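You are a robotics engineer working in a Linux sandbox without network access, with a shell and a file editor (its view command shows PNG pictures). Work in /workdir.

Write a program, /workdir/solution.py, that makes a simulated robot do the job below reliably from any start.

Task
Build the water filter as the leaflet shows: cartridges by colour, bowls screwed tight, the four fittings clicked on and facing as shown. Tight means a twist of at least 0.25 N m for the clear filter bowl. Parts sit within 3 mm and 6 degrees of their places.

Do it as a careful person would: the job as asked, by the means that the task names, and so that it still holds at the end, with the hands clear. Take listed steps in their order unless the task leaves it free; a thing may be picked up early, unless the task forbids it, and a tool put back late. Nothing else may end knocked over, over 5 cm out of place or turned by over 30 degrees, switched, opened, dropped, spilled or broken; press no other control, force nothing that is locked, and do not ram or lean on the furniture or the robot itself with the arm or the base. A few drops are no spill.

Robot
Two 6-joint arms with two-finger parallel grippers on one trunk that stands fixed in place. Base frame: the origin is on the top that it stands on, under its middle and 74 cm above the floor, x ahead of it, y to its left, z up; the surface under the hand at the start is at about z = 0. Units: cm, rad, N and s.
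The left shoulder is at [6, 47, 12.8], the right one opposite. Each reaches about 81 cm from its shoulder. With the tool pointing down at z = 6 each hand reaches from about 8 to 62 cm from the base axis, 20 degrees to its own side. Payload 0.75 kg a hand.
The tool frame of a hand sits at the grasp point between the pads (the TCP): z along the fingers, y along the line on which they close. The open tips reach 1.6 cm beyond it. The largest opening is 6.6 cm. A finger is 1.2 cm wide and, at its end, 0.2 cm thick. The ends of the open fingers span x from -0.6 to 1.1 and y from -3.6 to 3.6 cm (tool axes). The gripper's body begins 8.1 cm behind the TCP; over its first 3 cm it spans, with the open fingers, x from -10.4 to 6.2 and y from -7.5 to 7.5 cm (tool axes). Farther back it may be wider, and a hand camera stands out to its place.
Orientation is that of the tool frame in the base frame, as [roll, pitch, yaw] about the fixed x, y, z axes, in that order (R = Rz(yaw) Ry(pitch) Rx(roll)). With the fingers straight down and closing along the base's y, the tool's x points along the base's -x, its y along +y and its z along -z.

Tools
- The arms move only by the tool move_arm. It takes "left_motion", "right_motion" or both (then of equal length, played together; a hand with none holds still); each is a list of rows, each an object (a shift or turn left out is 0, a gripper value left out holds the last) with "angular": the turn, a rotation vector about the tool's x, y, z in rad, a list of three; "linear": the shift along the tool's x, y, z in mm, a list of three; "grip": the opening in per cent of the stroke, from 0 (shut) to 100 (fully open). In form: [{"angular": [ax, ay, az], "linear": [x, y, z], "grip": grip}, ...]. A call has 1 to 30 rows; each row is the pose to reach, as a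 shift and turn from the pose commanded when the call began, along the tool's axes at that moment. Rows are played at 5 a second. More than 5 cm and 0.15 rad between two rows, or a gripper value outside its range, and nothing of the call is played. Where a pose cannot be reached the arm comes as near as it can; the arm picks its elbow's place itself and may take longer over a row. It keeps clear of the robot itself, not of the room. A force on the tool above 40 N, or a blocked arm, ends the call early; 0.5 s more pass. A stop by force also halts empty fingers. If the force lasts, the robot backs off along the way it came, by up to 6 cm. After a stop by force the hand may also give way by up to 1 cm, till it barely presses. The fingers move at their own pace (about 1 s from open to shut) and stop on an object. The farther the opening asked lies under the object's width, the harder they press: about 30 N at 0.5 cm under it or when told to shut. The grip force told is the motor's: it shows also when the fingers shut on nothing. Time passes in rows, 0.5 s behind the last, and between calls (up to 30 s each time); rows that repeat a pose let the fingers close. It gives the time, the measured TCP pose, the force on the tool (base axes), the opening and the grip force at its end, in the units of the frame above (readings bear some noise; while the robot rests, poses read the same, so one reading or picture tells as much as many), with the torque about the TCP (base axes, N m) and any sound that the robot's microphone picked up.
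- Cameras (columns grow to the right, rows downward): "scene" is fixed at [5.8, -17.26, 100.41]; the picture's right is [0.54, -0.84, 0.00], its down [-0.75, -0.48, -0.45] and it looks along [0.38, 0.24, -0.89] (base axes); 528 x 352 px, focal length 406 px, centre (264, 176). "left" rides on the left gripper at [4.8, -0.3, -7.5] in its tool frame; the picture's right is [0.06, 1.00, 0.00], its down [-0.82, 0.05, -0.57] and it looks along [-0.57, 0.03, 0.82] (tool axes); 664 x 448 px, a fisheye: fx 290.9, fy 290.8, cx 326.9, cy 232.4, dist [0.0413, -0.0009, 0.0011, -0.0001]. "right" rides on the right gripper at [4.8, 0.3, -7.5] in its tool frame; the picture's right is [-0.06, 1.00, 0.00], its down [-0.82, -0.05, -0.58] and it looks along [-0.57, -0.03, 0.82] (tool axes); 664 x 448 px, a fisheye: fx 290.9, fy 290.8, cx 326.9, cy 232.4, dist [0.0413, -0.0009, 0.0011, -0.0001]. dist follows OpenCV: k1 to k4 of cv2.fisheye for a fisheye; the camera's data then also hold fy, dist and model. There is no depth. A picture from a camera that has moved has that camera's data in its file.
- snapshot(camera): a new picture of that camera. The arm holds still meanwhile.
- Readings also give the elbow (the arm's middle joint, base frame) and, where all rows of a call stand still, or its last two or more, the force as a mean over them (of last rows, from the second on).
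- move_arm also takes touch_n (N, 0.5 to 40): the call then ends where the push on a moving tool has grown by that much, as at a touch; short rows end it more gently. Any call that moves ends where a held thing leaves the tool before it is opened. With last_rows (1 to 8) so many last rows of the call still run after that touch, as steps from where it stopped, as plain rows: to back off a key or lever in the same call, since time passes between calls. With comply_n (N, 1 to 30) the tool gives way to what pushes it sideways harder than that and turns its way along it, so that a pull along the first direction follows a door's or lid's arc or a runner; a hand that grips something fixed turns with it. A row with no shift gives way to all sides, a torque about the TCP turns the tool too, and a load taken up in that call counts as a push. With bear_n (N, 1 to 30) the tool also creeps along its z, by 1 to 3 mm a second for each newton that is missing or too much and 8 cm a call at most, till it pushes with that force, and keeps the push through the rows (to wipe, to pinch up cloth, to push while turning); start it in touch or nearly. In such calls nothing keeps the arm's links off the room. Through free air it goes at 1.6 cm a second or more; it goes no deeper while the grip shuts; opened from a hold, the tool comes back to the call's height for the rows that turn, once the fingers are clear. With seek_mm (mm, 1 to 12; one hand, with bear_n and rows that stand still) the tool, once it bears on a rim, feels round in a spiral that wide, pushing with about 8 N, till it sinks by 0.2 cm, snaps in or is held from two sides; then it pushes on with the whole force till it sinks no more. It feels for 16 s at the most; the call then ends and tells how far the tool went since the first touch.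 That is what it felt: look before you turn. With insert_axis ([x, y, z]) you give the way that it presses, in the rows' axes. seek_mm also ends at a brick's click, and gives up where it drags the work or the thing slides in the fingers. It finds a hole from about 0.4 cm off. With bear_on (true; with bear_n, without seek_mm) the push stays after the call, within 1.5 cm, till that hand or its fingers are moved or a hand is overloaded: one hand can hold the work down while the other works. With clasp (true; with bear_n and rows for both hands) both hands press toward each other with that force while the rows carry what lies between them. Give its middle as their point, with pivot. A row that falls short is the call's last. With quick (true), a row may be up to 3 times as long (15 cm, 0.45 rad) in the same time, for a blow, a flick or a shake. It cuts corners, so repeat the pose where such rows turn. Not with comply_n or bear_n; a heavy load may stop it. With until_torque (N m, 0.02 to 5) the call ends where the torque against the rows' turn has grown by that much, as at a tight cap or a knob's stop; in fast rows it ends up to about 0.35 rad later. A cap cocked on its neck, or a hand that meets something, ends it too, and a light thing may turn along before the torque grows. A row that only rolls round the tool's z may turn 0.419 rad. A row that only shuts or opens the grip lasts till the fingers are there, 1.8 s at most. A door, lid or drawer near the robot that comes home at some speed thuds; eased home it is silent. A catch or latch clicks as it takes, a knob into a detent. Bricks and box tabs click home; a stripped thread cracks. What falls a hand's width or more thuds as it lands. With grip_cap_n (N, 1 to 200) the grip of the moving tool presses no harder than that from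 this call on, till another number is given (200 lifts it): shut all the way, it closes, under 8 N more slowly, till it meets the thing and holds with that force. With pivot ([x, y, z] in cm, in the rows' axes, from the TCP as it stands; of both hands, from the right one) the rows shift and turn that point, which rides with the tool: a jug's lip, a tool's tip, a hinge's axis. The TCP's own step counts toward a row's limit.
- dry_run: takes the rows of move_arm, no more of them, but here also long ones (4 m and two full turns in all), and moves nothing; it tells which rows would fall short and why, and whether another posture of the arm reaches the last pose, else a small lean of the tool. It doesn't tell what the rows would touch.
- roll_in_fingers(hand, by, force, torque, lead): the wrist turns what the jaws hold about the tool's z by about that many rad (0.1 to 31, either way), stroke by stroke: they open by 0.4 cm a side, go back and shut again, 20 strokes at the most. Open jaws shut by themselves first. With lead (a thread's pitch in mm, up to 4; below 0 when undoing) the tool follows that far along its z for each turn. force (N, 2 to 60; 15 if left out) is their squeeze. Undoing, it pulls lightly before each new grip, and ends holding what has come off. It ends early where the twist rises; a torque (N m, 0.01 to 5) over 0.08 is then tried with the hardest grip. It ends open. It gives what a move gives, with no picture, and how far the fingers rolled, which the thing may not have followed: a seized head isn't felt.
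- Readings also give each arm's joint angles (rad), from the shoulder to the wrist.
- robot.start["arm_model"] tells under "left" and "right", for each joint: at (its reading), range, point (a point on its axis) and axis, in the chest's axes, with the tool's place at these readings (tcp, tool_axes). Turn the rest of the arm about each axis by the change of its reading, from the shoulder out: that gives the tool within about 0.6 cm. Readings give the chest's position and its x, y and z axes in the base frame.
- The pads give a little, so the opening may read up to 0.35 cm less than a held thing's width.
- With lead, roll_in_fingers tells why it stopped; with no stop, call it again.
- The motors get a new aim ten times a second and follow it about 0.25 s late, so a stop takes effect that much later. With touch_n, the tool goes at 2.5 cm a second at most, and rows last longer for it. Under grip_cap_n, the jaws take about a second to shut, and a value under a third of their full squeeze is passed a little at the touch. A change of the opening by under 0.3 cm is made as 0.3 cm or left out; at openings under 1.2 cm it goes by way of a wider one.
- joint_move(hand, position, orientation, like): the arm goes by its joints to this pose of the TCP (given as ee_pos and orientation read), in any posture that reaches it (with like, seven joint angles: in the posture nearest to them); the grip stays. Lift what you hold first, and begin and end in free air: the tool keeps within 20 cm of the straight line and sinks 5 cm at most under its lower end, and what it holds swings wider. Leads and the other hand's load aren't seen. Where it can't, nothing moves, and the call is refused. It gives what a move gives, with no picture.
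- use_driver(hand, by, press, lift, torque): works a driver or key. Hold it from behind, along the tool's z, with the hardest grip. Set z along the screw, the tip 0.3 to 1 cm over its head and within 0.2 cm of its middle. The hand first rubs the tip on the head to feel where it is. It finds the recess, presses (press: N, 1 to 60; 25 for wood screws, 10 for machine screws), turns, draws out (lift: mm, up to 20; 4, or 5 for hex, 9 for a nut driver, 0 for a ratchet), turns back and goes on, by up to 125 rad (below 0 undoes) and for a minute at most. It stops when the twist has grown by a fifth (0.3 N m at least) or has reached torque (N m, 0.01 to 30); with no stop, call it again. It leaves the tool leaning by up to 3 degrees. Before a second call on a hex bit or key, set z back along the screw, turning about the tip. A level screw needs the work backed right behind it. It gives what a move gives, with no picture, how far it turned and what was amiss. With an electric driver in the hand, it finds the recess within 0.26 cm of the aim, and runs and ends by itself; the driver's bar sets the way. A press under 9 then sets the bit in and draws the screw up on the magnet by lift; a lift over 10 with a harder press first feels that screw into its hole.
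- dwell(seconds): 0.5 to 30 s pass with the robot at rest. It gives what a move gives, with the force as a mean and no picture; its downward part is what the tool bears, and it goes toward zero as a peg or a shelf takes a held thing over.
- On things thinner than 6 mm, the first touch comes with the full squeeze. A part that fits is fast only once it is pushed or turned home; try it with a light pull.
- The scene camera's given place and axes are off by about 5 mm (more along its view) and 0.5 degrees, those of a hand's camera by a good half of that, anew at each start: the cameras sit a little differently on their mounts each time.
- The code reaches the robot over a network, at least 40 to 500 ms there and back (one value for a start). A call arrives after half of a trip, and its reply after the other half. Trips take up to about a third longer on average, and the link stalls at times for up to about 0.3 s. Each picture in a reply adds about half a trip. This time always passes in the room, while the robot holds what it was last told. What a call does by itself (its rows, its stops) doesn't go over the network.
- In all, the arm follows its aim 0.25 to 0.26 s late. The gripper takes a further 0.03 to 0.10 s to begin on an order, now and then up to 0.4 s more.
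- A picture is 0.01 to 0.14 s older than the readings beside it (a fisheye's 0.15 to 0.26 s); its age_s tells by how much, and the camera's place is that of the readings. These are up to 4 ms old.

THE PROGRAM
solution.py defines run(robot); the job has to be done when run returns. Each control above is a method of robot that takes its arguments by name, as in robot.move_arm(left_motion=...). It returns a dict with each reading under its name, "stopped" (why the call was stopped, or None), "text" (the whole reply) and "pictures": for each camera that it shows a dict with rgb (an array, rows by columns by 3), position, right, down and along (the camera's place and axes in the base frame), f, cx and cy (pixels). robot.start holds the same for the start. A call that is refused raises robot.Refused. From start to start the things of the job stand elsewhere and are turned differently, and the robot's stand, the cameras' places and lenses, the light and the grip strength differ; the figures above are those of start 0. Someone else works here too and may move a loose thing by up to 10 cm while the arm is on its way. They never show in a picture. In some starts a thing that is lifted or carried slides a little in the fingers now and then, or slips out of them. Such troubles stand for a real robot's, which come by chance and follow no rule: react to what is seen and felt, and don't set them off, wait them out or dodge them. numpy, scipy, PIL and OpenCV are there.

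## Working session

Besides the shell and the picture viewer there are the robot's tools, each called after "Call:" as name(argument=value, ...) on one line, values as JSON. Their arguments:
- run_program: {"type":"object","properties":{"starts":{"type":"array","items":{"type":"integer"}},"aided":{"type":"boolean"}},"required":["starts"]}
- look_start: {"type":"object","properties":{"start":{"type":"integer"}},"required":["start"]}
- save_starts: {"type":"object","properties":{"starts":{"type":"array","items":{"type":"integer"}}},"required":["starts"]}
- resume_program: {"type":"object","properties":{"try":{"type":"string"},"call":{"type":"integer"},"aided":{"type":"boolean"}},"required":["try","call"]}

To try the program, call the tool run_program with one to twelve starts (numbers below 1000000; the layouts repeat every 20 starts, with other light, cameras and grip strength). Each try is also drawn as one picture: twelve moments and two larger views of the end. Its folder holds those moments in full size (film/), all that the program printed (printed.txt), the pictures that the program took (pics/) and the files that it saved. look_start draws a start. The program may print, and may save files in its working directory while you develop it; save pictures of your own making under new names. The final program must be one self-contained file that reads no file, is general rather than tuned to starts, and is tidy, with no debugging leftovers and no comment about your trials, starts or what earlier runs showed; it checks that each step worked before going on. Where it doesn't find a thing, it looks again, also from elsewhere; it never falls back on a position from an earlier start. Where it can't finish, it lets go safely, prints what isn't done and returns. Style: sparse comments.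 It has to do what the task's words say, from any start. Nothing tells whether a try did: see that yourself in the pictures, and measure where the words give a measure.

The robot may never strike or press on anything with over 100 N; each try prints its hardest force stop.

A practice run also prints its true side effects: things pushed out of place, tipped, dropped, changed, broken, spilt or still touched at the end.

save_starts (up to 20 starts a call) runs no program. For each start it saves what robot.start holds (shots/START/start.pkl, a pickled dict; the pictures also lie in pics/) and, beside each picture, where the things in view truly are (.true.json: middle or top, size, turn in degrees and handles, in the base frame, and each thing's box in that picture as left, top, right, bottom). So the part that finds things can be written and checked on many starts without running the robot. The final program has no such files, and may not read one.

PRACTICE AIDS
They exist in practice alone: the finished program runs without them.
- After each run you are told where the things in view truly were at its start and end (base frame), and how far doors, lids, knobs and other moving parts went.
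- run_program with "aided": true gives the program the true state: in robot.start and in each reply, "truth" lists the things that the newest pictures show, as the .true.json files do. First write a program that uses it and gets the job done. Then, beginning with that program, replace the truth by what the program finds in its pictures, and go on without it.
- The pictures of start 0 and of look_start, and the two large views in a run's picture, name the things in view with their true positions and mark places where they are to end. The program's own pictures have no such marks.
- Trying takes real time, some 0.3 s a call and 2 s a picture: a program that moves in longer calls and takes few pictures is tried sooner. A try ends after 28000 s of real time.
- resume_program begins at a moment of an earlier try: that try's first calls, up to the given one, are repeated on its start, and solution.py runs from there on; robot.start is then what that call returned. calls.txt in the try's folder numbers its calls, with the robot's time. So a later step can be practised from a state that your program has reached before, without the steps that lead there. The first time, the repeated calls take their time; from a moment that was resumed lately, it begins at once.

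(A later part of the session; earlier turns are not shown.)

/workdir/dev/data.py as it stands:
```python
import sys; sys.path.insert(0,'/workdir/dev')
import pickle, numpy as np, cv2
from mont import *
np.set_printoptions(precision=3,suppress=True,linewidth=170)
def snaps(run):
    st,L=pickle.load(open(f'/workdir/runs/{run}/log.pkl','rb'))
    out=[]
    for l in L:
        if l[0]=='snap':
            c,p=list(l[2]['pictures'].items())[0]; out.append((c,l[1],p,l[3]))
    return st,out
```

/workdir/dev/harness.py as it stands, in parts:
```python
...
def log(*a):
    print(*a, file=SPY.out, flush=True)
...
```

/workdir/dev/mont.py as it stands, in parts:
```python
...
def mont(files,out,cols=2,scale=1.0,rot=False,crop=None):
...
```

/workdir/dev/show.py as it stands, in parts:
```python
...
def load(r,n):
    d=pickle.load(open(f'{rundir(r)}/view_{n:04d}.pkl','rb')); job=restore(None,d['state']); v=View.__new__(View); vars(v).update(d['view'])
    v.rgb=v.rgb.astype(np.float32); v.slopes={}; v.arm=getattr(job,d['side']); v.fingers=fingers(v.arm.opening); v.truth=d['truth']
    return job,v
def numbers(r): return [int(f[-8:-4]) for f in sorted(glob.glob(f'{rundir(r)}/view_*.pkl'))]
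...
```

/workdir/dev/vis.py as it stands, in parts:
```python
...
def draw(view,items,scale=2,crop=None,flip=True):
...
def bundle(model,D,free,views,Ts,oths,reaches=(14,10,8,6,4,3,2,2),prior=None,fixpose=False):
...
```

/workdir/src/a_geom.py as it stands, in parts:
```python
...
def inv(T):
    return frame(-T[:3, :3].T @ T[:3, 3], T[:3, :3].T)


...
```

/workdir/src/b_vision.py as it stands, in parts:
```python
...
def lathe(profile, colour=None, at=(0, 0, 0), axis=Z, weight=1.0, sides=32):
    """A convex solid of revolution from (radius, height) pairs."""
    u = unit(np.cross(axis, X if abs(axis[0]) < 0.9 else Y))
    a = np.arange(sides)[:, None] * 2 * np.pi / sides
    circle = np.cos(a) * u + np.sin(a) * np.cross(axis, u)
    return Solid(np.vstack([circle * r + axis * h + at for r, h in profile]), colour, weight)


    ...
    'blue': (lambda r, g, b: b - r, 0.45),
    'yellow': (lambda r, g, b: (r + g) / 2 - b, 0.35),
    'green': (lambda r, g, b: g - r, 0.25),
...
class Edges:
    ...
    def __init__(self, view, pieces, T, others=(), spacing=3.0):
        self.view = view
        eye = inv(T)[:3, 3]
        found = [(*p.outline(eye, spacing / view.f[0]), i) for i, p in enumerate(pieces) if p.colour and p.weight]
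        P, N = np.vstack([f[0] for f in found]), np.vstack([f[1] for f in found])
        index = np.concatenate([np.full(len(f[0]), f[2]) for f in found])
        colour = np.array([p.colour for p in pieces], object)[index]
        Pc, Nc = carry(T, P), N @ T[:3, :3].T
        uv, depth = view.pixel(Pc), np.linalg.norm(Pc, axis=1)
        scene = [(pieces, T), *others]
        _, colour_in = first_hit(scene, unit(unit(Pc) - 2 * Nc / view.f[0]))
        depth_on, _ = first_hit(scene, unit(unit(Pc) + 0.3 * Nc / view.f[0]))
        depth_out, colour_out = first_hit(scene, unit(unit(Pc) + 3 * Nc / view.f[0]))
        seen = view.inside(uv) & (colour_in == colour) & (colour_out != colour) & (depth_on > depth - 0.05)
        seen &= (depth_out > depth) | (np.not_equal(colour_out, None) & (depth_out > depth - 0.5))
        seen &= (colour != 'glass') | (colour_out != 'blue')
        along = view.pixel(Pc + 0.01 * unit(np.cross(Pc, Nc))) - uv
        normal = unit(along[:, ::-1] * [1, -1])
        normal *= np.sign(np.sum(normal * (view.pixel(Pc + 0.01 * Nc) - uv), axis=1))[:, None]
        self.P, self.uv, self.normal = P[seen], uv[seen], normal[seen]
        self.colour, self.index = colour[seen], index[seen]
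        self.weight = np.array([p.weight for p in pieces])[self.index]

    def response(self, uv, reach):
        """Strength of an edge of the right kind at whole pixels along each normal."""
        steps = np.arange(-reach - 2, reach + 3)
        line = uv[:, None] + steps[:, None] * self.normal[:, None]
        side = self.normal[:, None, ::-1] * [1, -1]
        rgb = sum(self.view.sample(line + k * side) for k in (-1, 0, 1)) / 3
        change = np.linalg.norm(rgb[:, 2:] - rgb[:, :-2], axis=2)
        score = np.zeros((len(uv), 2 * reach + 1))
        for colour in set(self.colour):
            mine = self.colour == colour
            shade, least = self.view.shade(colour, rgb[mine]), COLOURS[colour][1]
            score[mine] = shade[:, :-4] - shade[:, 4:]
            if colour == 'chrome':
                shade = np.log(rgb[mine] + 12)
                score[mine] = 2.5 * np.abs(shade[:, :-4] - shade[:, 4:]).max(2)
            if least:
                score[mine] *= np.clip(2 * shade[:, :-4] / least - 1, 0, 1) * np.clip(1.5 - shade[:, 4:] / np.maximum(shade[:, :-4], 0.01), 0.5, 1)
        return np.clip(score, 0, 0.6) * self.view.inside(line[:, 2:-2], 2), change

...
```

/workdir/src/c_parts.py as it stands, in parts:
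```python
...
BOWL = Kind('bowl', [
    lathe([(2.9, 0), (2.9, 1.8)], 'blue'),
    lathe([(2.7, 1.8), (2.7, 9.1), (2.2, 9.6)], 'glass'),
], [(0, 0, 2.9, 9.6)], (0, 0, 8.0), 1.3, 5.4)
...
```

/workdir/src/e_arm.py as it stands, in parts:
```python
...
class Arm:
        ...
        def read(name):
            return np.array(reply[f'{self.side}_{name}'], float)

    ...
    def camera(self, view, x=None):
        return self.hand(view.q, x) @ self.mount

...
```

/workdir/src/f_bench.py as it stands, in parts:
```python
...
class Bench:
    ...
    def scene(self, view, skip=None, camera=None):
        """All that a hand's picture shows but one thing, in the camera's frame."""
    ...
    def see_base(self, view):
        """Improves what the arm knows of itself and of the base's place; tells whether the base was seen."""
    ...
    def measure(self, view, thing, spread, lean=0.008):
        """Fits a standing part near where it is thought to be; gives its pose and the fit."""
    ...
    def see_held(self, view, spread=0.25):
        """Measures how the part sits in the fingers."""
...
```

```bash
cd /workdir && cat dev/harness.py dev/xl.py dev/x1.py dev/build.py dev/show.py
```

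```text
import pickle, time, base64, zlib, traceback
np.set_printoptions(precision=2, suppress=True, linewidth=200)
class Spy:
    def __init__(s, robot, n=0):
        s.r, s.start, s.Refused, s.n, s.truth, s.out = robot, robot.start, robot.Refused, n, None, open('log.txt', 'w')
        s.clock = 0; s.snaps = 0
    def __getattr__(s, name):
        def f(**kw):
            r = getattr(s.r, name)(**kw); s.n += 1
            s.clock = r.get('clock', s.clock)
            if r.get('truth'): s.truth = r['truth']
            opts = {k: v for k, v in kw.items() if 'motion' not in k and k not in ('like', 'position', 'orientation')}
            side = kw.get('hand') or ('left' if 'left_motion' in kw else 'right')
            if name == 'snapshot': s.snaps += 1; log('  #', s.n, 'snapshot', kw['camera'], s.snaps)
            else:
                extra = [l for l in r['text'].split('\n') if not l.startswith(('left_', 'right_', 'clock', 'chest', 'left joints', 'right joints'))]
                log('  #', s.n, name, len(kw.get(side + '_motion', [])), opts or '', r.get(side + '_ee_pos'), 'F', r.get(side + '_wrist_force'), 'T', r.get(side + '_torque'), 'o', r.get(side + '_opening'), r.get(side + '_gripper_force'), r['stopped'] or '', ' | '.join(extra))
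            return r
        return f
SPY = None
def log(*a):
    print(*a, file=SPY.out, flush=True)
def say(*a):
    log(*a); print(*a)
ALL = {k.name: k for k in KIT}
ARMF = ['q', 'aim', 'aim_known', 'bias', 'told_mount', 'mount', 'mount_share', 'x', 'doubt', 'width', 'hold', 'opening']
def state(job):
    return dict(n=SPY.n, model={k: SPY.start[k] for k in ('arm_model', 'chest position', 'chest axes')},
        things=[(t.kind.name, {k: v for k, v in vars(t).items() if k != 'kind'}) for t in job.things],
        arms=[({k: getattr(a, k) for k in ARMF}, job.things.index(a.held) if a.held else None) for a in job.arms])
def mark(job, tag):
    pickle.dump(state(job), open(f'ck_{tag}.pkl', 'wb')); log('CHECKPOINT', tag, SPY.n, 'clock', SPY.clock)
def restore(robot, s):
    job = Job.__new__(Job); job.robot = robot; job.things = []
    for name, d in s['things']:
        t = Thing(ALL[name], None); vars(t).update(d); job.things.append(t)
    job.arms = []
    for side, (d, h) in zip(('left', 'right'), s['arms']):
        a = Arm.__new__(Arm); vars(a).update(d); a.robot, a.side, a.sign = robot, side, 1 if side == 'left' else -1
        a.chain = Chain(s['model'], side); a.held = None if h is None else job.things[h]; job.arms.append(a)
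    job.left, job.right = job.arms
    return job
RESUME = None
JOB = None
def begin(robot):
    global SPY, JOB
    SPY = Spy(robot)
    if RESUME:
        s = pickle.loads(zlib.decompress(base64.b64decode(RESUME))); SPY.n = s['n']; SPY.start = {**robot.start, **s['model']}
        JOB = restore(SPY, s)
    else: JOB = Job(SPY)
    return JOB
_look = Arm.look
def look(self):
    v = _look(self); v.n = SPY.n; v.fits = []
    pickle.dump(dict(state=state(JOB), side=self.side, truth=SPY.truth, view={k: (x.astype(np.uint8) if k == 'rgb' else x) for k, x in vars(v).items() if k not in ('arm', 'fingers', 'slopes', 'fits')}), open(f'view_{v.n:04d}.pkl', 'wb'))
    return v
Arm.look = look
_fit = Fit.__init__
def fit_init(self, view, pieces, *a, **k):
    _fit(self, view, pieces, *a, **k)
    name = next((kind.name for kind in [BASE, *KIT] if kind.pieces is pieces), 'fingers')
    if SPY: log('      fit', getattr(view, 'n', 0), name, f'{self.share:.2f} {self.count:.0f}', f'|x|={norm(self.x):.1f}', self.x if len(self.x) == 6 else '')
    if SPY and hasattr(view, 'fits') and hasattr(self, 'good'):
        view.fits.append((name, self.edges.pixels(self.place(self.x)), self.good)); pickle.dump(view.fits, open(f'fits_{view.n:04d}.pkl', 'wb'))
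Fit.__init__ = fit_init
def truths(word=''):
    T = SPY.truth or []
    T = T['things'] if isinstance(T, dict) else T
    return [(t['name'], t['centre'], t['yaw'], t['tilt']) for t in T if word in t['name']]
def nearest(job,kind): return min((t for t in job.things if t.kind is kind and t.seat is None),key=lambda t:norm(t.pose[:2,3]-job.left.base()[:2,3]))
def mine(word,T): return min(truths(word),key=lambda t:norm(np.array(t[1][:2])-T[:2,3]),default=None)
def where(job,arm,seat,word,tag):
    v=arm.look(); job.see_base(v); job.see_held(v); T=inv(arm.base()@seat)@arm.hand()@arm.hold
    say(tag,T[:3,3],turn_of(T[:3,:3])[:2],arm.hold[:3,3],(mine(word,arm.hand()) or [0])[1:])
_sh=Bench.see_held
Bench.see_held=lambda s,v: _sh(s,v,0.1) or True
def run(robot):
    job = begin(robot); job.park(job.left); job.right.bias*=0
    for k in (2,):
        kind=BOWL; t=nearest(job,kind); seat=frame(SOCKETS[k])
        arm,lean,take,put=job.plan(t,seat,10,[job.right]); say('plan',lean,take,put)
        try: job.pick(arm,t,take,lean,0,200)
        except Trouble as e:
            t=job.refind(arm,t); t.pose[2,3]=arm.x[16]; arm,lean,take,put=job.plan(t,seat,10,[job.right]); say('plan',lean,take,put,t.pose[:3,3]); job.pick(arm,t,take,lean,0,200)
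        arm.move(raised(arm.hand(),2.5),step=0.8)
        job.travel(arm,raised(job.centred(arm,arm.base()@seat,put),10.5))
        job.align(arm,seat,put,10,0.15)
        arm.move(raised(job.centred(arm,arm.base()@seat,put),2.5),step=1.0)
        job.align(arm,seat,put,2.0,0.05)
        for F in (2,6):
            arm.press(raised(job.centred(arm,arm.base()@seat,put),0.9),F)
            where(job,arm,seat,'bowl',F)
        mark(job,'bowl_on')
        h=1.0
        for s in range(10):
            if s:
                arm.grip(STROKE); arm.regain()
                arm.follow([job.grasp(BOWL,raised(arm.base()@seat,h),a,lean) for a in np.linspace(put-50,put+50,14)])
                arm.grip(0,20); arm.hold=inv(arm.hand())@raised(arm.base()@seat,h)
            angles=np.linspace(put+50,put-50,24) if s else np.linspace(put,put-50,12)
            start=arm.hand(); axis=carry(arm.base()@seat,(0,0,0))
            aims,q,way=arm.course([twist(np.r_[0,0,0,0,0,np.radians(a-angles[0])],axis)@start for a in angles[1:]])
            done=arm.send([a+arm.give(q,5) for a in aims+aims[-1:]],until_torque=0.35)
            T=inv(arm.base()@seat)@arm.hand()@arm.hold; h=T[2,3]
            say('stroke',s,done,arm.reply['stopped'],T[:3,3],np.degrees(gap(start,arm.hand())[5]).round(),arm.force,arm.torque)
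            v=arm.look(); say('    ',mine('bowl',arm.hand())[1:])
            arm.send([arm.q-arm.lag(arm.q,0)]*2)
            if not done: break
        arm.grip(STROKE); arm.held=None; t.seat=raised(seat,h)
        arm.move(raised(arm.hand(),4),step=0.8)
        v=arm.look(); job.see_base(v); p,f=job.measure(v,t,0.2,0.02); say('after',(inv(arm.base()@seat)@p)[:3,3],f.share,mine('bowl',arm.hand()))
        mark(job,f'bowl{k}')
"""build.py [dev scripts] [checkpoint.pkl]: joins src/*.py (and dev scripts) into solution.py"""
import sys, glob, base64, zlib, pickle
parts=[open(f).read().strip('\n') for f in sorted(glob.glob('/workdir/src/*.py'))]
for f in sys.argv[1:]:
    if f.endswith('.pkl'):
        parts.append('RESUME = %r'%base64.b64encode(zlib.compress(open(f,'rb').read())).decode()); print('resume at call',pickle.load(open(f,'rb'))['n'])
    else: parts.append(open(f).read().strip('\n'))
open('/workdir/solution.py','w').write('\n\n\n'.join(parts)+'\n')
compile(open('/workdir/solution.py').read(),'solution.py','exec')
import sys; sys.path.insert(0,'/workdir/dev')
from vis import *
import os
exec(open('/workdir/dev/harness.py').read().split('_look = Arm.look')[0])
def rundir(r): return sorted(glob.glob(f'/workdir/runs/{int(r):03d}_*'))[0] if str(r).isdigit() else '/workdir/runs/'+r
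def load(r,n):
    d=pickle.load(open(f'{rundir(r)}/view_{n:04d}.pkl','rb')); job=restore(None,d['state']); v=View.__new__(View); vars(v).update(d['view'])
    v.rgb=v.rgb.astype(np.float32); v.slopes={}; v.arm=getattr(job,d['side']); v.fingers=fingers(v.arm.opening); v.truth=d['truth']
    return job,v
def numbers(r): return [int(f[-8:-4]) for f in sorted(glob.glob(f'{rundir(r)}/view_*.pkl'))]
def picture(r,n,scale=1.0,crop=None,dots=True,gamma=0.8):
    d=pickle.load(open(f'{rundir(r)}/view_{n:04d}.pkl','rb')); im=(255*(d['view']['rgb']/255)**gamma).astype(np.uint8)
    im=cv2.resize(im,None,fx=scale,fy=scale,interpolation=cv2.INTER_CUBIC if scale>1 else cv2.INTER_AREA); f=f'{rundir(r)}/fits_{n:04d}.pkl'
    if dots and os.path.exists(f):
        for name,uv,good in pickle.load(open(f,'rb')):
            for u,g in zip(uv,good): cv2.circle(im,tuple(np.round(((u+.5)*scale-.5)*8).astype(int)),6,(0,255,0) if g else (255,0,255),-1,cv2.LINE_AA,3)
    im=im[::-1,::-1]
    if crop: im=im[int(crop[1]*scale):int(crop[3]*scale),int(crop[0]*scale):int(crop[2]*scale)]
    im=np.ascontiguousarray(im); cv2.putText(im,str(n),(3,14),0,0.5,(255,255,0),1); return im
if __name__=='__main__':
    import argparse
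    p=argparse.ArgumentParser(); p.add_argument('run'); p.add_argument('n',nargs='*',type=int); p.add_argument('-s',type=float,default=0.8); p.add_argument('-c',type=int,default=3); p.add_argument('--crop',type=int,nargs=4); p.add_argument('-p',action='store_true'); p.add_argument('-o',default='a')
    a=p.parse_args(); N=numbers(a.run)
    ns=[n if n in N else min(N,key=lambda m:abs(m-n)) for n in a.n] or N
    mont([picture(a.run,n,a.s,a.crop,not a.p) for n in ns],f'/workdir/v/{a.o}.png',cols=min(a.c,len(ns)))
```

```bash
cd /workdir && cat dev/vis.py && ls runs && cat runs/020_start0/printed.txt | head -60 && ls runs/020_start0 | head -80
```

```text
import sys; sys.path.insert(0,'/workdir/dev')
from data import *
import glob,json,time
for _f in sorted(glob.glob('/workdir/src/*.py')): exec(compile(open(_f).read(),_f,'exec'))
def draw(view,items,scale=2,crop=None,flip=True):
    im=cv2.resize(view.rgb.astype(np.uint8),None,fx=scale,fy=scale,interpolation=cv2.INTER_CUBIC)
    for e in items:
        for i,u in enumerate(e.uv):
            cv2.circle(im,tuple(np.round(((u+.5)*scale-.5)*8).astype(int)),6,(0,255,255),-1,cv2.LINE_AA,3)
            if hasattr(e,'found') and e.sure[i]>0.3: cv2.circle(im,tuple(np.round(((e.found[i]+.5)*scale-.5)*8).astype(int)),5,(255,0,255),-1,cv2.LINE_AA,3)
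    if flip: im=im[::-1,::-1]
    if crop: im=im[int(crop[1]*scale):int(crop[3]*scale),int(crop[0]*scale):int(crop[2]*scale)]
    return np.ascontiguousarray(im)
def toolT(r,n): return frame(r[n+'_ee_pos'],Rotation.from_euler('xyz',r[n+'_orientation']).as_matrix())
def sil(p,eye):
    front=p.planes[:,:3]@eye+p.planes[:,3]>0
    rim=front[p.faces[:,0]]!=front[p.faces[:,1]]
    n=unit(np.cross(p.a[rim]-eye,p.b[rim]-eye)); return n*np.sign(n@(eye-p.centre))[:,None]
def sdist(P,T,rays,index):
    eye=inv(T)[:3,3]; loc=rays@T[:3,:3]; r=np.zeros(len(rays))
    for i in set(index):
        m=index==i
        if isinstance(P[i],Tube):
            a,b=P[i].path[:-1]-eye,P[i].path[1:]-eye; L=loc[m][:,None]
            pa=a-(L*a).sum(2,keepdims=True)*L; pb=b-(L*b).sum(2,keepdims=True)*L; d=pb-pa
            t=np.clip(-(pa*d).sum(2)/((d*d).sum(2)+1e-12),0,1)[...,None]; dist=np.linalg.norm(pa+t*d,axis=2)
            r[m]=291*((dist-P[i].radius)/np.linalg.norm(a,axis=1)).min(1)
        else: r[m]=291*(loc[m]@sil(P[i],eye).T).max(1)
    return r
def bundle(model,D,free,views,Ts,oths,reaches=(14,10,8,6,4,3,2,2),prior=None,fixpose=False):
    D=dict(D); Ts=list(Ts); nf=len(free); D0=dict(D)
    for reach in reaches:
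        P=model(D); Pd=[model({**D,k:D[k]+1e-3}) for k in free]
        Js=[];rs=[];ws=[];E=[]
        for j,(v,T,o) in enumerate(zip(views,Ts,oths)):
            e=Edges(v,P,T,o); e.search(reach); E.append(e)
            if not len(e.P): continue
            rays=v.ray(e.found); r=sdist(P,T,rays,e.index); e.r=r
            J=np.zeros((len(r),nf+6*len(views)))
            for k in range(nf): J[:,k]=(sdist(Pd[k],T,rays,e.index)-r)/1e-3
            if not fixpose:
                for k in range(6): J[:,nf+6*j+k]=(sdist(P,twist(1e-4*np.eye(6)[k])@T,rays,e.index)-r)/1e-4
            Js.append(J);rs.append(r);ws.append(e.sure*e.weight)
        J=np.vstack(Js);r=np.concatenate(rs);w0=np.concatenate(ws); s=np.zeros(J.shape[1])
        for width in np.geomspace(reach,max(0.6,reach/4),6):
            w=w0/(1+((r+J@s)/width)**2)**2
            H=J.T@(J*w[:,None])+np.eye(len(s))*20; s=-np.linalg.solve(H,J.T@(w*r))
        for k,n in enumerate(free): D[n]+=s[k]
        Ts=[twist(s[nf+6*j:nf+6*j+6])@T for j,T in enumerate(Ts)]
    sd=np.sqrt(np.diag(np.linalg.inv(H)))
    print('med',np.median(np.abs(r[w0>0.1])).round(3),' '.join(f'{n}={D[n]:.3f}({sd[k]:.3f})' for k,n in enumerate(free)))
    return D,Ts,E
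002_start1
003_start0
004_start0
005_start0
006_start0
007_start0
008_start0
009_start0
010_start0
011_start0
012_start0
013_start0
014_start0
015_start0
016_start0
017_start0
018_start0
019_start0
020_start0
plan 20 0.9443738306661762 10.944373830666176
plan 20 0.9462794023478345 10.946279402347834 [ 37.74 -24.25   0.92]
2 [-0.05 -0.05  1.18] [-0. -0.] [ 3.25 -0.08  7.74] ([43.0, -11.0, 9.6], -79.0, 0)
6 [ 0.  -0.   1.2] [ 0. -0.] [ 3.31 -0.09  7.72] ([43.0, -11.0, 9.6], -79.0, 0)
stroke 0 True None [-0.06  0.06  1.14] -50.0 [-5.1 -9.5  0.4] [ 0.33 -0.03  0.18]
     ([43.0, -11.0, 9.5], -129.0, 0)
stroke 1 True None [ 0.01 -0.    1.07] -101.0 [ -9.5 -12.7   1.3] [ 0.54 -0.25  0.15]
     ([43.0, -11.0, 9.4], 130.0, 0)
stroke 2 True None [0.03 0.   0.99] -100.0 [ -8.5 -11.8   1. ] [ 0.49 -0.22  0.15]
     ([43.0, -11.0, 9.4], 30.0, 0)
stroke 3 True None [ 0.04 -0.02  0.89] -100.0 [ -8.  -10.3   1.7] [ 0.12 -0.16  0.17]
     ([43.0, -11.0, 9.3], -70.0, 0)
stroke 4 True None [ 0.03 -0.03  0.8 ] -100.0 [ -9.7 -13.9   1.4] [ 0.48 -0.23  0.18]
     ([43.0, -11.0, 9.2], -169.0, 0)
stroke 5 True None [ 0.03 -0.02  0.71] -100.0 [ -8.4 -12.    2.1] [ 0.36 -0.15  0.18]
     ([43.0, -11.0, 9.1], 90.0, 0)
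stroke 6 True None [ 0.03 -0.01  0.6 ] -100.0 [-6.8 -9.2  1.7] [ 0.14 -0.23  0.2 ]
     ([43.0, -11.0, 9.0], -8.0, 0)
stroke 7 True None [0.05 0.01 0.51] -100.0 [ -6.5 -10.2   1.9] [ 0.13 -0.1   0.16]
     ([43.0, -11.0, 8.9], -109.0, 0)
stroke 8 True None [ 0.03 -0.02  0.41] -100.0 [ -8.2 -11.4   1. ] [ 0.58 -0.2   0.14]
     ([43.0, -11.0, 8.9], 151.0, 0)
stroke 9 False stopped in row 20 (right hand): the torque grew by the amount asked; the commanded pose is now the measured one [ 0.08 -0.12  0.26] -80.0 [1.8 4.7 3.6] [-0.6   0.14 -0.38]
     ([43.0, -11.1, 8.8], 82.0, 0)
after [-0.07 -0.06  0.47] 0.48255813953488375 ('clear filter bowl', [43.0, -11.1, 8.8], 82.0, 0)
calls.txt
ck_bowl2.pkl
ck_bowl_on.pkl
film
film.png
fits_0335.pkl
fits_0338.pkl
fits_0340.pkl
fits_0344.pkl
fits_0351.pkl
fits_0354.pkl
fits_0358.pkl
fits_0363.pkl
fits_0365.pkl
fits_0425.pkl
log.txt
pics
printed.txt
solution.py
view_0335.pkl
view_0338.pkl
view_0340.pkl
view_0344.pkl
view_0351.pkl
view_0354.pkl
view_0358.pkl
view_0363.pkl
view_0365.pkl
view_0367.pkl
view_0373.pkl
view_0379.pkl
view_0385.pkl
view_0391.pkl
view_0397.pkl
view_0403.pkl
view_0409.pkl
view_0415.pkl
view_0421.pkl
view_0425.pkl
```

View /workdir/start0/pics/000_scene.png

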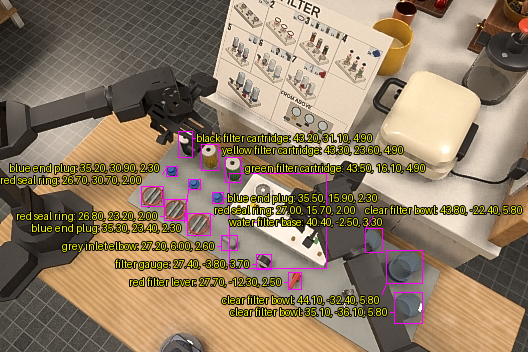

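```bash
cd /workdir && python3 dev/show.py 20 335 340 344 351 358 425 -s 0.95 -c 2 -p
```

```text
(no output)
```

View /workdir/v/a.png

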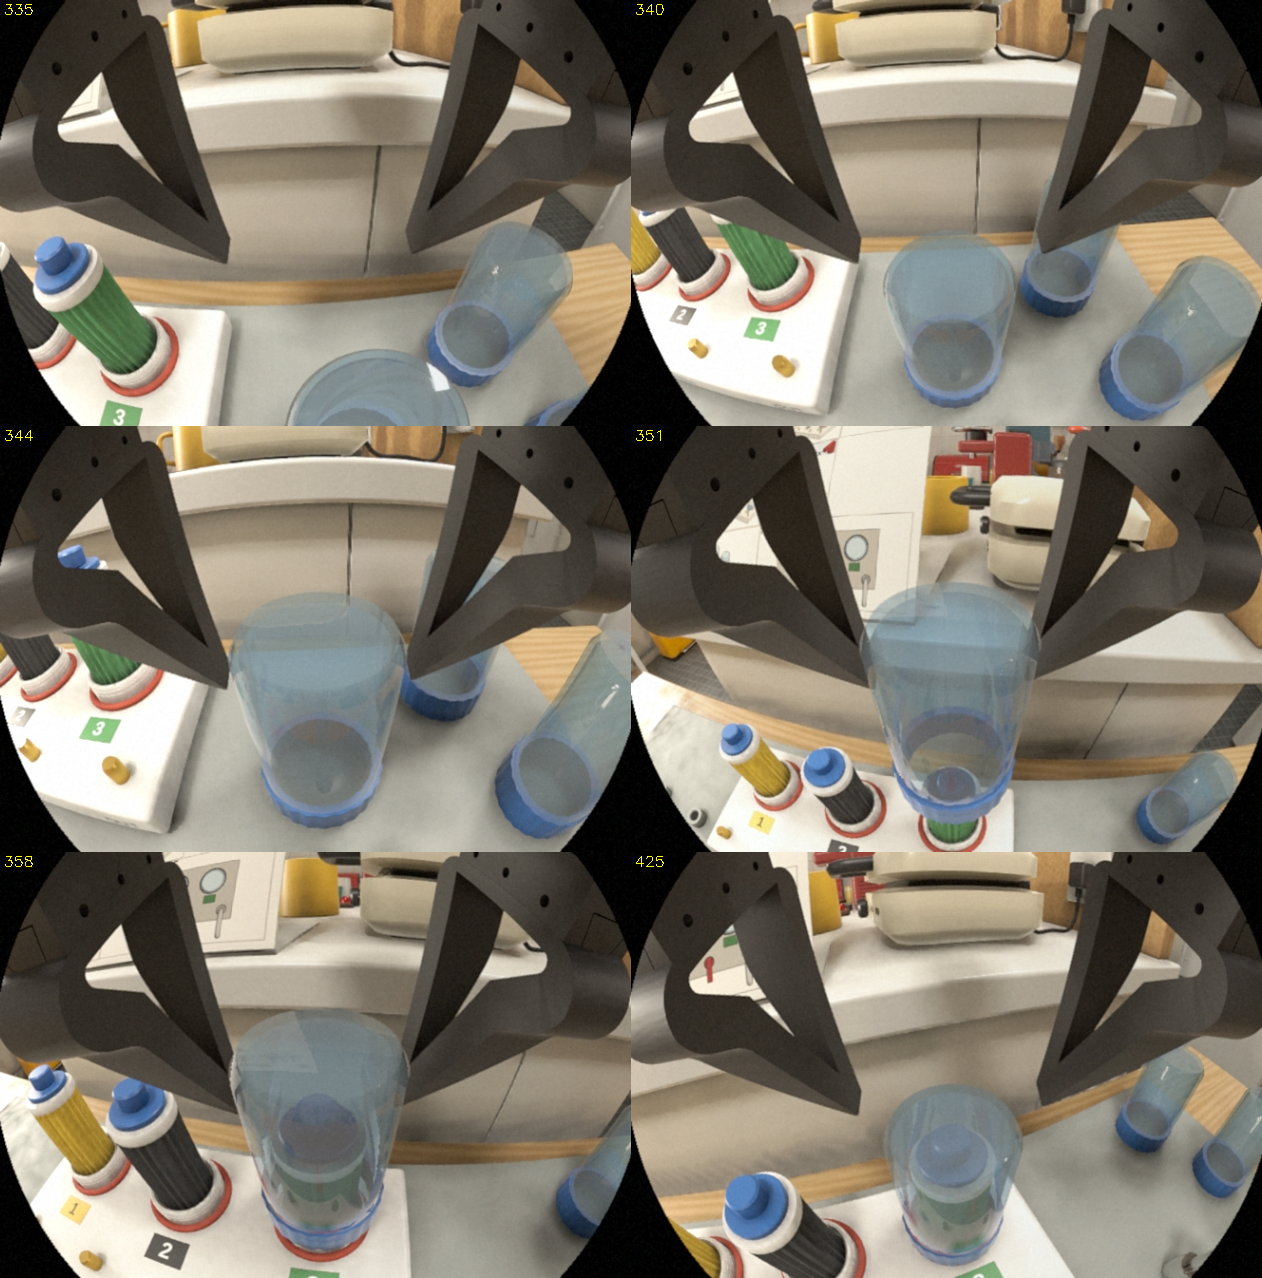

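```bash
cd /workdir && python3 dev/show.py 20 344 351 358 425 -s 2.3 -c 2 --crop 200 150 470 448
```

```text
(no output)
```

View /workdir/v/a.png

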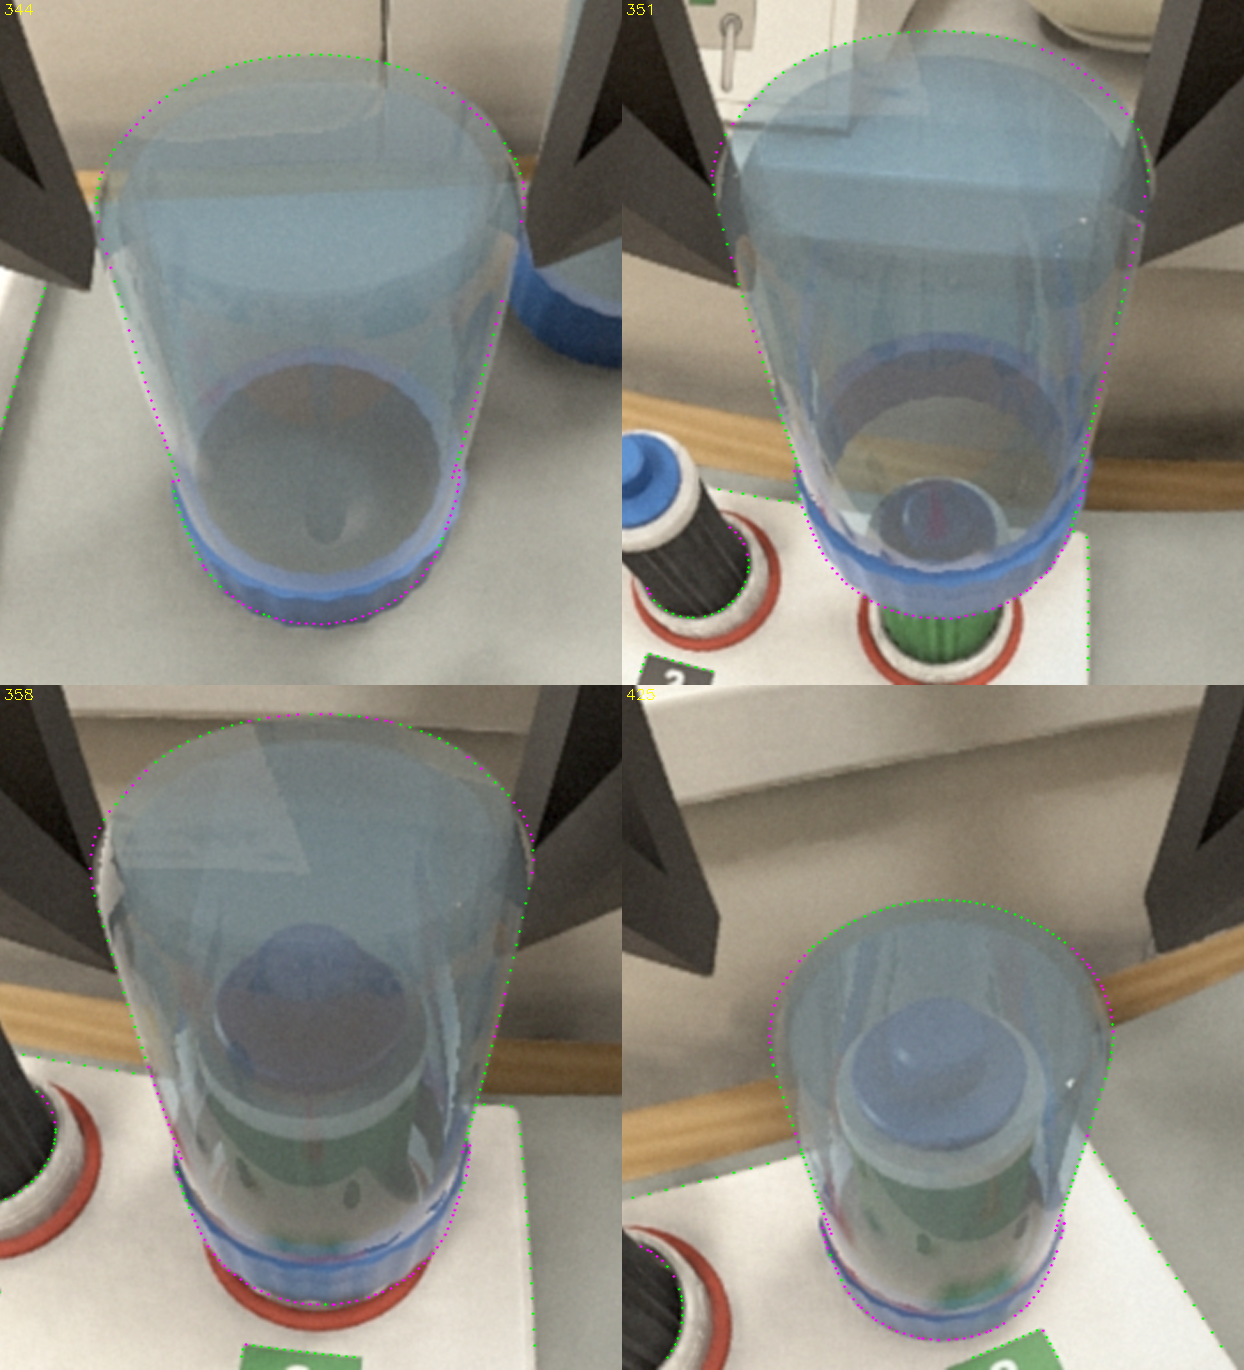

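```bash
cd /workdir && python3 - <<'E'
import re
p='src/b_vision.py'; s=open(p).read()
s=s.replace("""    'yellow': (lambda""","""    'band': (lambda r, g, b: b - r, 0.2),
    'yellow': (lambda""")
s=s.replace("(colour_out != 'blue')","(colour_out != 'band')")
s=s.replace("""            if colour == 'chrome':
                shade = np.log(rgb[mine] + 12)
                score[mine] = 2.5 * np.abs(shade[:, :-4] - shade[:, 4:]).max(2)
""","""            if colour in ('chrome', 'glass'):
                shade = np.log(rgb[mine] + 12)
                contrast = np.abs(shade[:, :-4] - shade[:, 4:]).max(2)
                score[mine] = 2.5 * contrast if colour == 'chrome' else score[mine] + 1.5 * contrast
""")
open(p,'w').write(s)
p='src/c_parts.py'; s=open(p).read()
s=s.replace("lathe([(2.9, 0), (2.9, 1.8)], 'blue')","lathe([(2.9, 0), (2.9, 1.8)], 'band')")
open(p,'w').write(s)
E
cat > /tmp/b1.py <<'E'
import sys; sys.path.insert(0,'/workdir/dev')
from show import *
views=[];Ts=[];oths=[]
for r,ns in ((20,(340,344,351,354,358,363,365,425)),(19,numbers(19)),(6,numbers(6))):
    for n in ns:
        job,v=load(r,n); arm=v.arm
        if not any(t.kind is BOWL for t in job.things):
            job2,_=load(20,335); job.things=[t for t in job2.things if t.kind is BOWL]
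            if arm.side=='left': continue
        job.see_base(v)
        for t in job.things:
            if t.kind is not BOWL: continue
            if t is arm.held:
                job.see_held(v); T=inv(arm.mount)@arm.hold; o=job.scene(v,t); print(r,n,'held')
            else:
                p,f=job.measure(v,t,0.3,0.02)
                print(r,n,round(f.share,2),round(f.count),p[:3,3])
                if f.share<0.55 or f.count<80: continue
                T=inv(arm.camera(v))@p; o=job.scene(v,t)
            views.append(v);Ts.append(T);oths.append(o)
def model(D): return [lathe([(D['rb'],0),(D['rb'],D['hb'])],'band',sides=48), lathe([(D['r0'],D['hb']),(2.7,D['h1']),(2.7-D['c']*0.3,D['h1']+(D['h']-D['h1'])*0.7),(2.7-D['c'],D['h'])],'glass',sides=48)]
D=dict(rb=2.9,hb=1.8,r0=2.7,h1=9.1,c=0.5,h=9.6)
D,Ts,E=bundle(model,D,['rb','hb','r0','h1','c','h'],views,Ts,oths,reaches=(4,3,3,2,2))
print(len(views),[round(float(np.mean((np.abs(e.r)<1.2)&(e.sure>0.3))),2) for e in E])
k=np.argsort([-len(e.P) for e in E])[[0,3,6,9,12,15]]
mont([draw(views[i],[E[i]],1.6,crop=(130,120,530,448)) for i in k],'/workdir/v/a.png',cols=2)
E
python3 /tmp/b1.py | tail -50; cat shots/0/*scene.true.json 2>/dev/null | head -5; ls shots/0 shots/0/pics
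```

```text
20 351 held
20 354 0.84 47 [ 43.58 -32.64   1.  ]
20 354 0 0 [ 34.66 -36.43   0.87]
20 354 held
20 358 0.88 43 [ 43.55 -32.65   0.99]
20 358 0 0 [ 34.66 -36.43   0.87]
20 358 held
20 363 0.76 32 [ 43.53 -32.65   0.97]
20 363 0 0 [ 34.66 -36.43   0.87]
20 363 held
20 365 0.85 34 [ 43.54 -32.66   0.98]
20 365 0 0 [ 34.66 -36.43   0.87]
20 365 held
20 425 0.88 56 [ 43.53 -32.72   0.97]
20 425 0.9 44 [ 34.63 -36.46   0.91]
20 425 0.57 98 [ 42.55 -11.37   3.96]
19 335 0.01 2 [ 43.33 -22.63   0.94]
19 335 0.77 101 [ 43.57 -32.71   0.98]
19 335 0.65 11 [ 34.69 -36.41   0.86]
19 338 0.86 68 [ 43.54 -32.72   1.02]
19 338 0.87 91 [ 34.63 -36.39   0.92]
19 340 0.77 72 [ 43.52 -32.69   0.99]
19 340 0.89 104 [ 34.63 -36.37   0.92]
19 340 0.74 120 [ 37.79 -24.21   0.92]
6 26 0.77 41 [ 43.38 -22.76   1.02]
6 26 0.92 36 [ 43.57 -32.75   1.01]
6 26 0.84 57 [ 34.64 -36.46   0.96]
6 28 0.69 31 [ 43.2  -22.81   0.96]
6 28 0 0 [ 43.53 -32.71   1.  ]
6 28 0 0 [ 34.66 -36.43   0.87]
6 30 0 0 [ 43.39 -22.72   0.98]
6 30 0 0 [ 43.53 -32.71   1.  ]
6 30 0 0 [ 34.66 -36.43   0.87]
6 32 0 0 [ 43.39 -22.72   0.98]
6 32 0 0 [ 43.53 -32.71   1.  ]
6 32 0 0 [ 34.66 -36.43   0.87]
6 34 0.88 45 [ 43.39 -22.8    1.02]
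6 34 0 0 [ 43.53 -32.71   1.  ]
6 34 0.8 24 [ 34.65 -36.58   0.95]
6 36 0 0 [ 43.39 -22.72   0.98]
6 36 0 0 [ 43.53 -32.71   1.  ]
6 36 0.6 26 [ 34.7  -36.5    0.93]
6 38 0.76 75 [ 43.39 -22.75   0.98]
6 38 0.83 79 [ 43.53 -32.73   1.04]
6 38 0.83 57 [ 34.68 -36.44   0.88]
6 40 0.84 80 [ 43.35 -22.76   0.94]
6 40 0.85 89 [ 43.53 -32.78   0.93]
6 40 0.82 64 [ 34.61 -36.45   0.87]
med 0.177 rb=2.907(0.009) hb=2.210(0.115) r0=2.754(0.008) h1=9.043(0.034) c=1.000(0.032) h=9.740(0.030)
16 [0.86, 0.85, 0.83, 0.84, 0.88, 0.91, 0.76, 0.79, 0.79, 0.73, 0.79, 0.91, 0.86, 0.81, 0.89, 0.85]
shots/0:
pics
start.pkl

shots/0/pics:
000_left.json
000_left.png
000_left.true.json
000_right.json
000_right.png
000_right.true.json
000_scene.json
000_scene.png
000_scene.true.json
```

View /workdir/v/a.png

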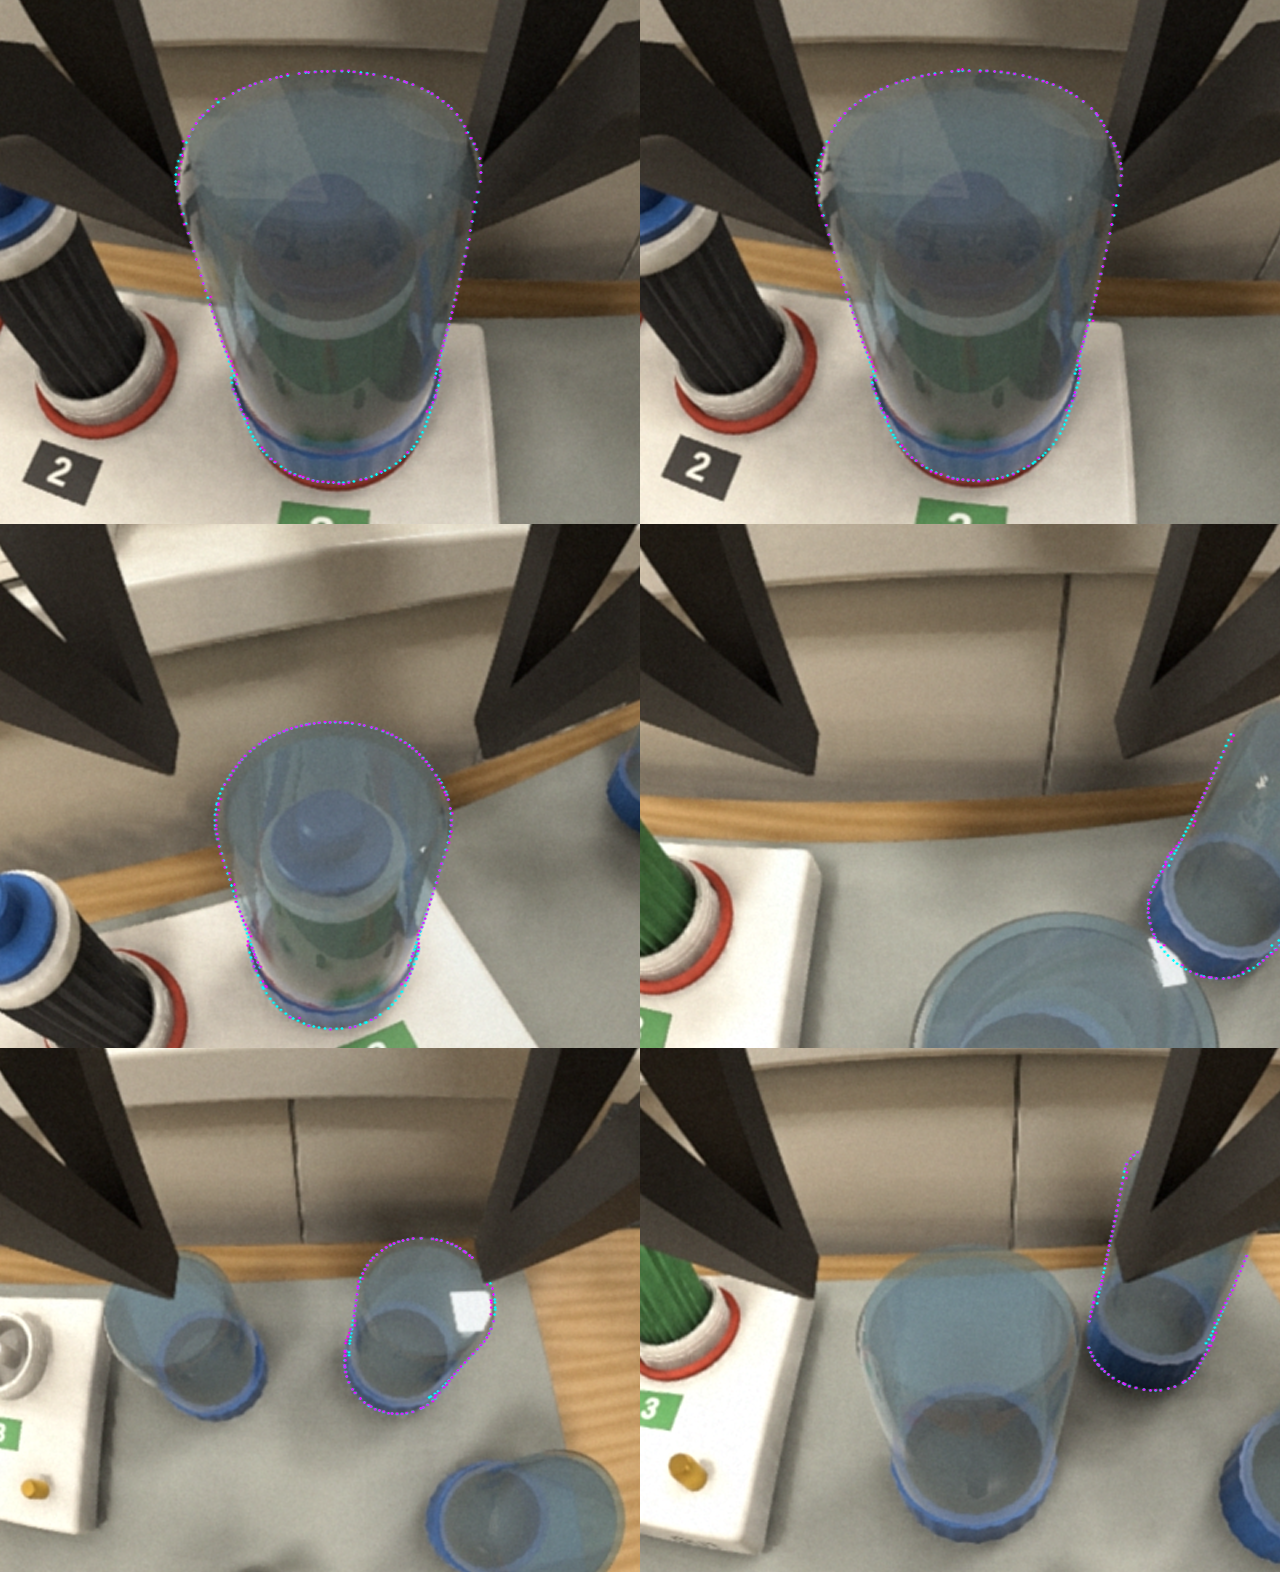

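```bash
cd /workdir && python3 - <<'E'
import json
d=json.load(open('shots/0/pics/000_scene.true.json'))
T=d['things'] if isinstance(d,dict) else d
for t in T: print({k:v for k,v in t.items() if k!='box'})
E
grep -n "o 5\.\|o 4\." runs/020_start0/log.txt | head -5 | cut -c1-250
```

```text
{'name': 'water filter base', 'centre': [40.4, -2.5, 3.3], 'size': [27.6, 12.8, 4.5], 'yaw': -89.0, 'tilt': 0, 'foot_top_z': [1.0, 5.5]}
{'name': 'red seal ring', 'centre': [26.7, 30.7, 2.0], 'size': [5.7, 5.7, 0.4], 'yaw': -89.0, 'tilt': 0, 'foot_top_z': [1.8, 2.2]}
{'name': 'yellow filter cartridge', 'centre': [43.3, 23.6, 4.9], 'size': [3.7, 3.7, 7.8], 'yaw': -89.0, 'tilt': 0, 'foot_top_z': [1.0, 8.8]}
{'name': 'blue end plug', 'centre': [35.2, 30.9, 2.3], 'size': [3.0, 3.0, 2.4], 'yaw': -89.0, 'tilt': 0, 'foot_top_z': [1.1, 3.5]}
{'name': 'red seal ring', 'centre': [26.8, 23.2, 2.0], 'size': [5.7, 5.7, 0.4], 'yaw': -89.0, 'tilt': 0, 'foot_top_z': [1.8, 2.2]}
{'name': 'black filter cartridge', 'centre': [43.2, 31.1, 4.9], 'size': [3.7, 3.7, 7.8], 'yaw': -89.0, 'tilt': 0, 'foot_top_z': [1.0, 8.8]}
{'name': 'blue end plug', 'centre': [35.3, 23.4, 2.3], 'size': [3.0, 3.0, 2.4], 'yaw': -89.0, 'tilt': 0, 'foot_top_z': [1.1, 3.5]}
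{'name': 'red seal ring', 'centre': [27.0, 15.7, 2.0], 'size': [5.7, 5.7, 0.4], 'yaw': -89.0, 'tilt': 0, 'foot_top_z': [1.8, 2.2]}
{'name': 'green filter cartridge', 'centre': [43.5, 16.1, 4.9], 'size': [3.7, 3.7, 7.8], 'yaw': -89.0, 'tilt': 0, 'foot_top_z': [1.0, 8.8]}
{'name': 'blue end plug', 'centre': [35.5, 15.9, 2.3], 'size': [3.0, 3.0, 2.4], 'yaw': -89.0, 'tilt': 0, 'foot_top_z': [1.1, 3.5]}
{'name': 'clear filter bowl', 'centre': [43.8, -22.4, 5.8], 'size': [5.8, 5.8, 9.6], 'yaw': -89.0, 'tilt': 0, 'foot_top_z': [1.0, 10.6]}
{'name': 'clear filter bowl', 'centre': [44.1, -32.4, 5.8], 'size': [5.8, 5.8, 9.6], 'yaw': -89.0, 'tilt': 0, 'foot_top_z': [1.0, 10.6]}
{'name': 'clear filter bowl', 'centre': [35.1, -36.1, 5.8], 'size': [5.8, 5.8, 9.6], 'yaw': -89.0, 'tilt': 0, 'foot_top_z': [1.0, 10.6]}
{'name': 'grey inlet elbow', 'centre': [27.2, 6.0, 2.6], 'size': [3.6, 2.0, 3.2], 'yaw': -89.0, 'tilt': 0, 'foot_top_z': [1.0, 4.2]}
{'name': 'filter gauge', 'centre': [27.4, -3.8, 3.7], 'size': [3.4, 2.0, 5.4], 'yaw': -89.0, 'tilt': 0, 'foot_top_z': [1.0, 6.4]}
{'name': 'red filter lever', 'centre': [27.7, -12.3, 2.5], 'size': [2.0, 4.4, 3.0], 'yaw': -89.0, 'tilt': 0, 'foot_top_z': [1.0, 4.0]}
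31:  # 347 move_arm 3 {'grip_cap_n': 200} [38.21, -23.55, 9.71] F [-0.7, -1.9, -0.2] T [0.03, 0.14, -0.02] o 5.36 29.9  
32:  # 348 move_arm 7  [38.2, -23.59, 12.06] F [1.9, 2.1, -0.7] T [-0.19, 0.26, -0.06] o 5.36 29.8  
33:  # 349 move_arm 11  [38.19, -23.56, 23.58] F [4.0, 4.2, 1.8] T [-0.26, 0.21, -0.08] o 5.36 30.0  
34:  # 350 move_arm 13  [42.55, -10.68, 23.14] F [0.7, 1.9, 1.1] T [-0.16, 0.05, -0.04] o 5.36 30.2  
40:  # 352 joint_move 0 {'hand': 'right'} [42.7, -10.62, 22.31] F [9.0, 13.6, 3.8] T [-0.25, 0.18, -0.04] o 5.36 30.1  
```

```bash
cd /workdir && python3 - <<'E'
s=open('/tmp/b1.py').read().split('def model')[0].replace("print(r,n,'held')","pass").replace("print(r,n,round(f.share,2),round(f.count),p[:3,3])","pass")
exec(s)
def model(D): return [lathe([(D['rb'],0),(D['rb'],D['hb'])],'band',sides=48), lathe([(D['r0'],D['hb'])]+[(D['r1']-D['c']*(1-np.cos(a)),9.6-D['c']*(1-np.sin(a))) for a in np.linspace(0,np.pi/2,5)],'glass',sides=48)]
D=dict(rb=2.9,hb=1.8,r0=2.7,r1=2.7,c=0.6)
for free in (['rb','r0','r1','c'],['rb','r0','r1','c','hb']):
    D,Ts,E=bundle(model,D,free,views,Ts,oths,reaches=(4,3,3,2,2))
    print(len(views),[round(float(np.mean((np.abs(e.r)<1.2)&(e.sure>0.3))),2) for e in E])
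    print([round(float((v.arm.camera(v)@T)[2,3]-v.arm.x[16]),2) for v,T in zip(views,Ts)])
E
```

```text
med 0.259 rb=2.893(0.010) r0=2.747(0.009) r1=2.675(0.011) c=0.774(0.031)
16 [0.81, 0.83, 0.77, 0.8, 0.88, 0.9, 0.75, 0.77, 0.79, 0.7, 0.75, 0.9, 0.82, 0.77, 0.83, 0.87]
[0.06, 0.08, 0.08, 0.08, 13.55, 12.63, 5.08, 3.85, 3.86, 3.11, 0.13, 0.12, 0.08, 0.08, 0.17, 0.18]
med 0.264 rb=2.885(0.010) r0=2.737(0.009) r1=2.666(0.011) c=0.768(0.032) hb=2.036(0.108)
16 [0.8, 0.88, 0.8, 0.83, 0.89, 0.89, 0.73, 0.79, 0.8, 0.7, 0.79, 0.88, 0.86, 0.77, 0.86, 0.84]
[0.09, 0.08, 0.1, 0.09, 13.56, 12.65, 5.1, 3.86, 3.87, 3.13, 0.15, 0.19, 0.09, 0.1, 0.21, 0.24]
```

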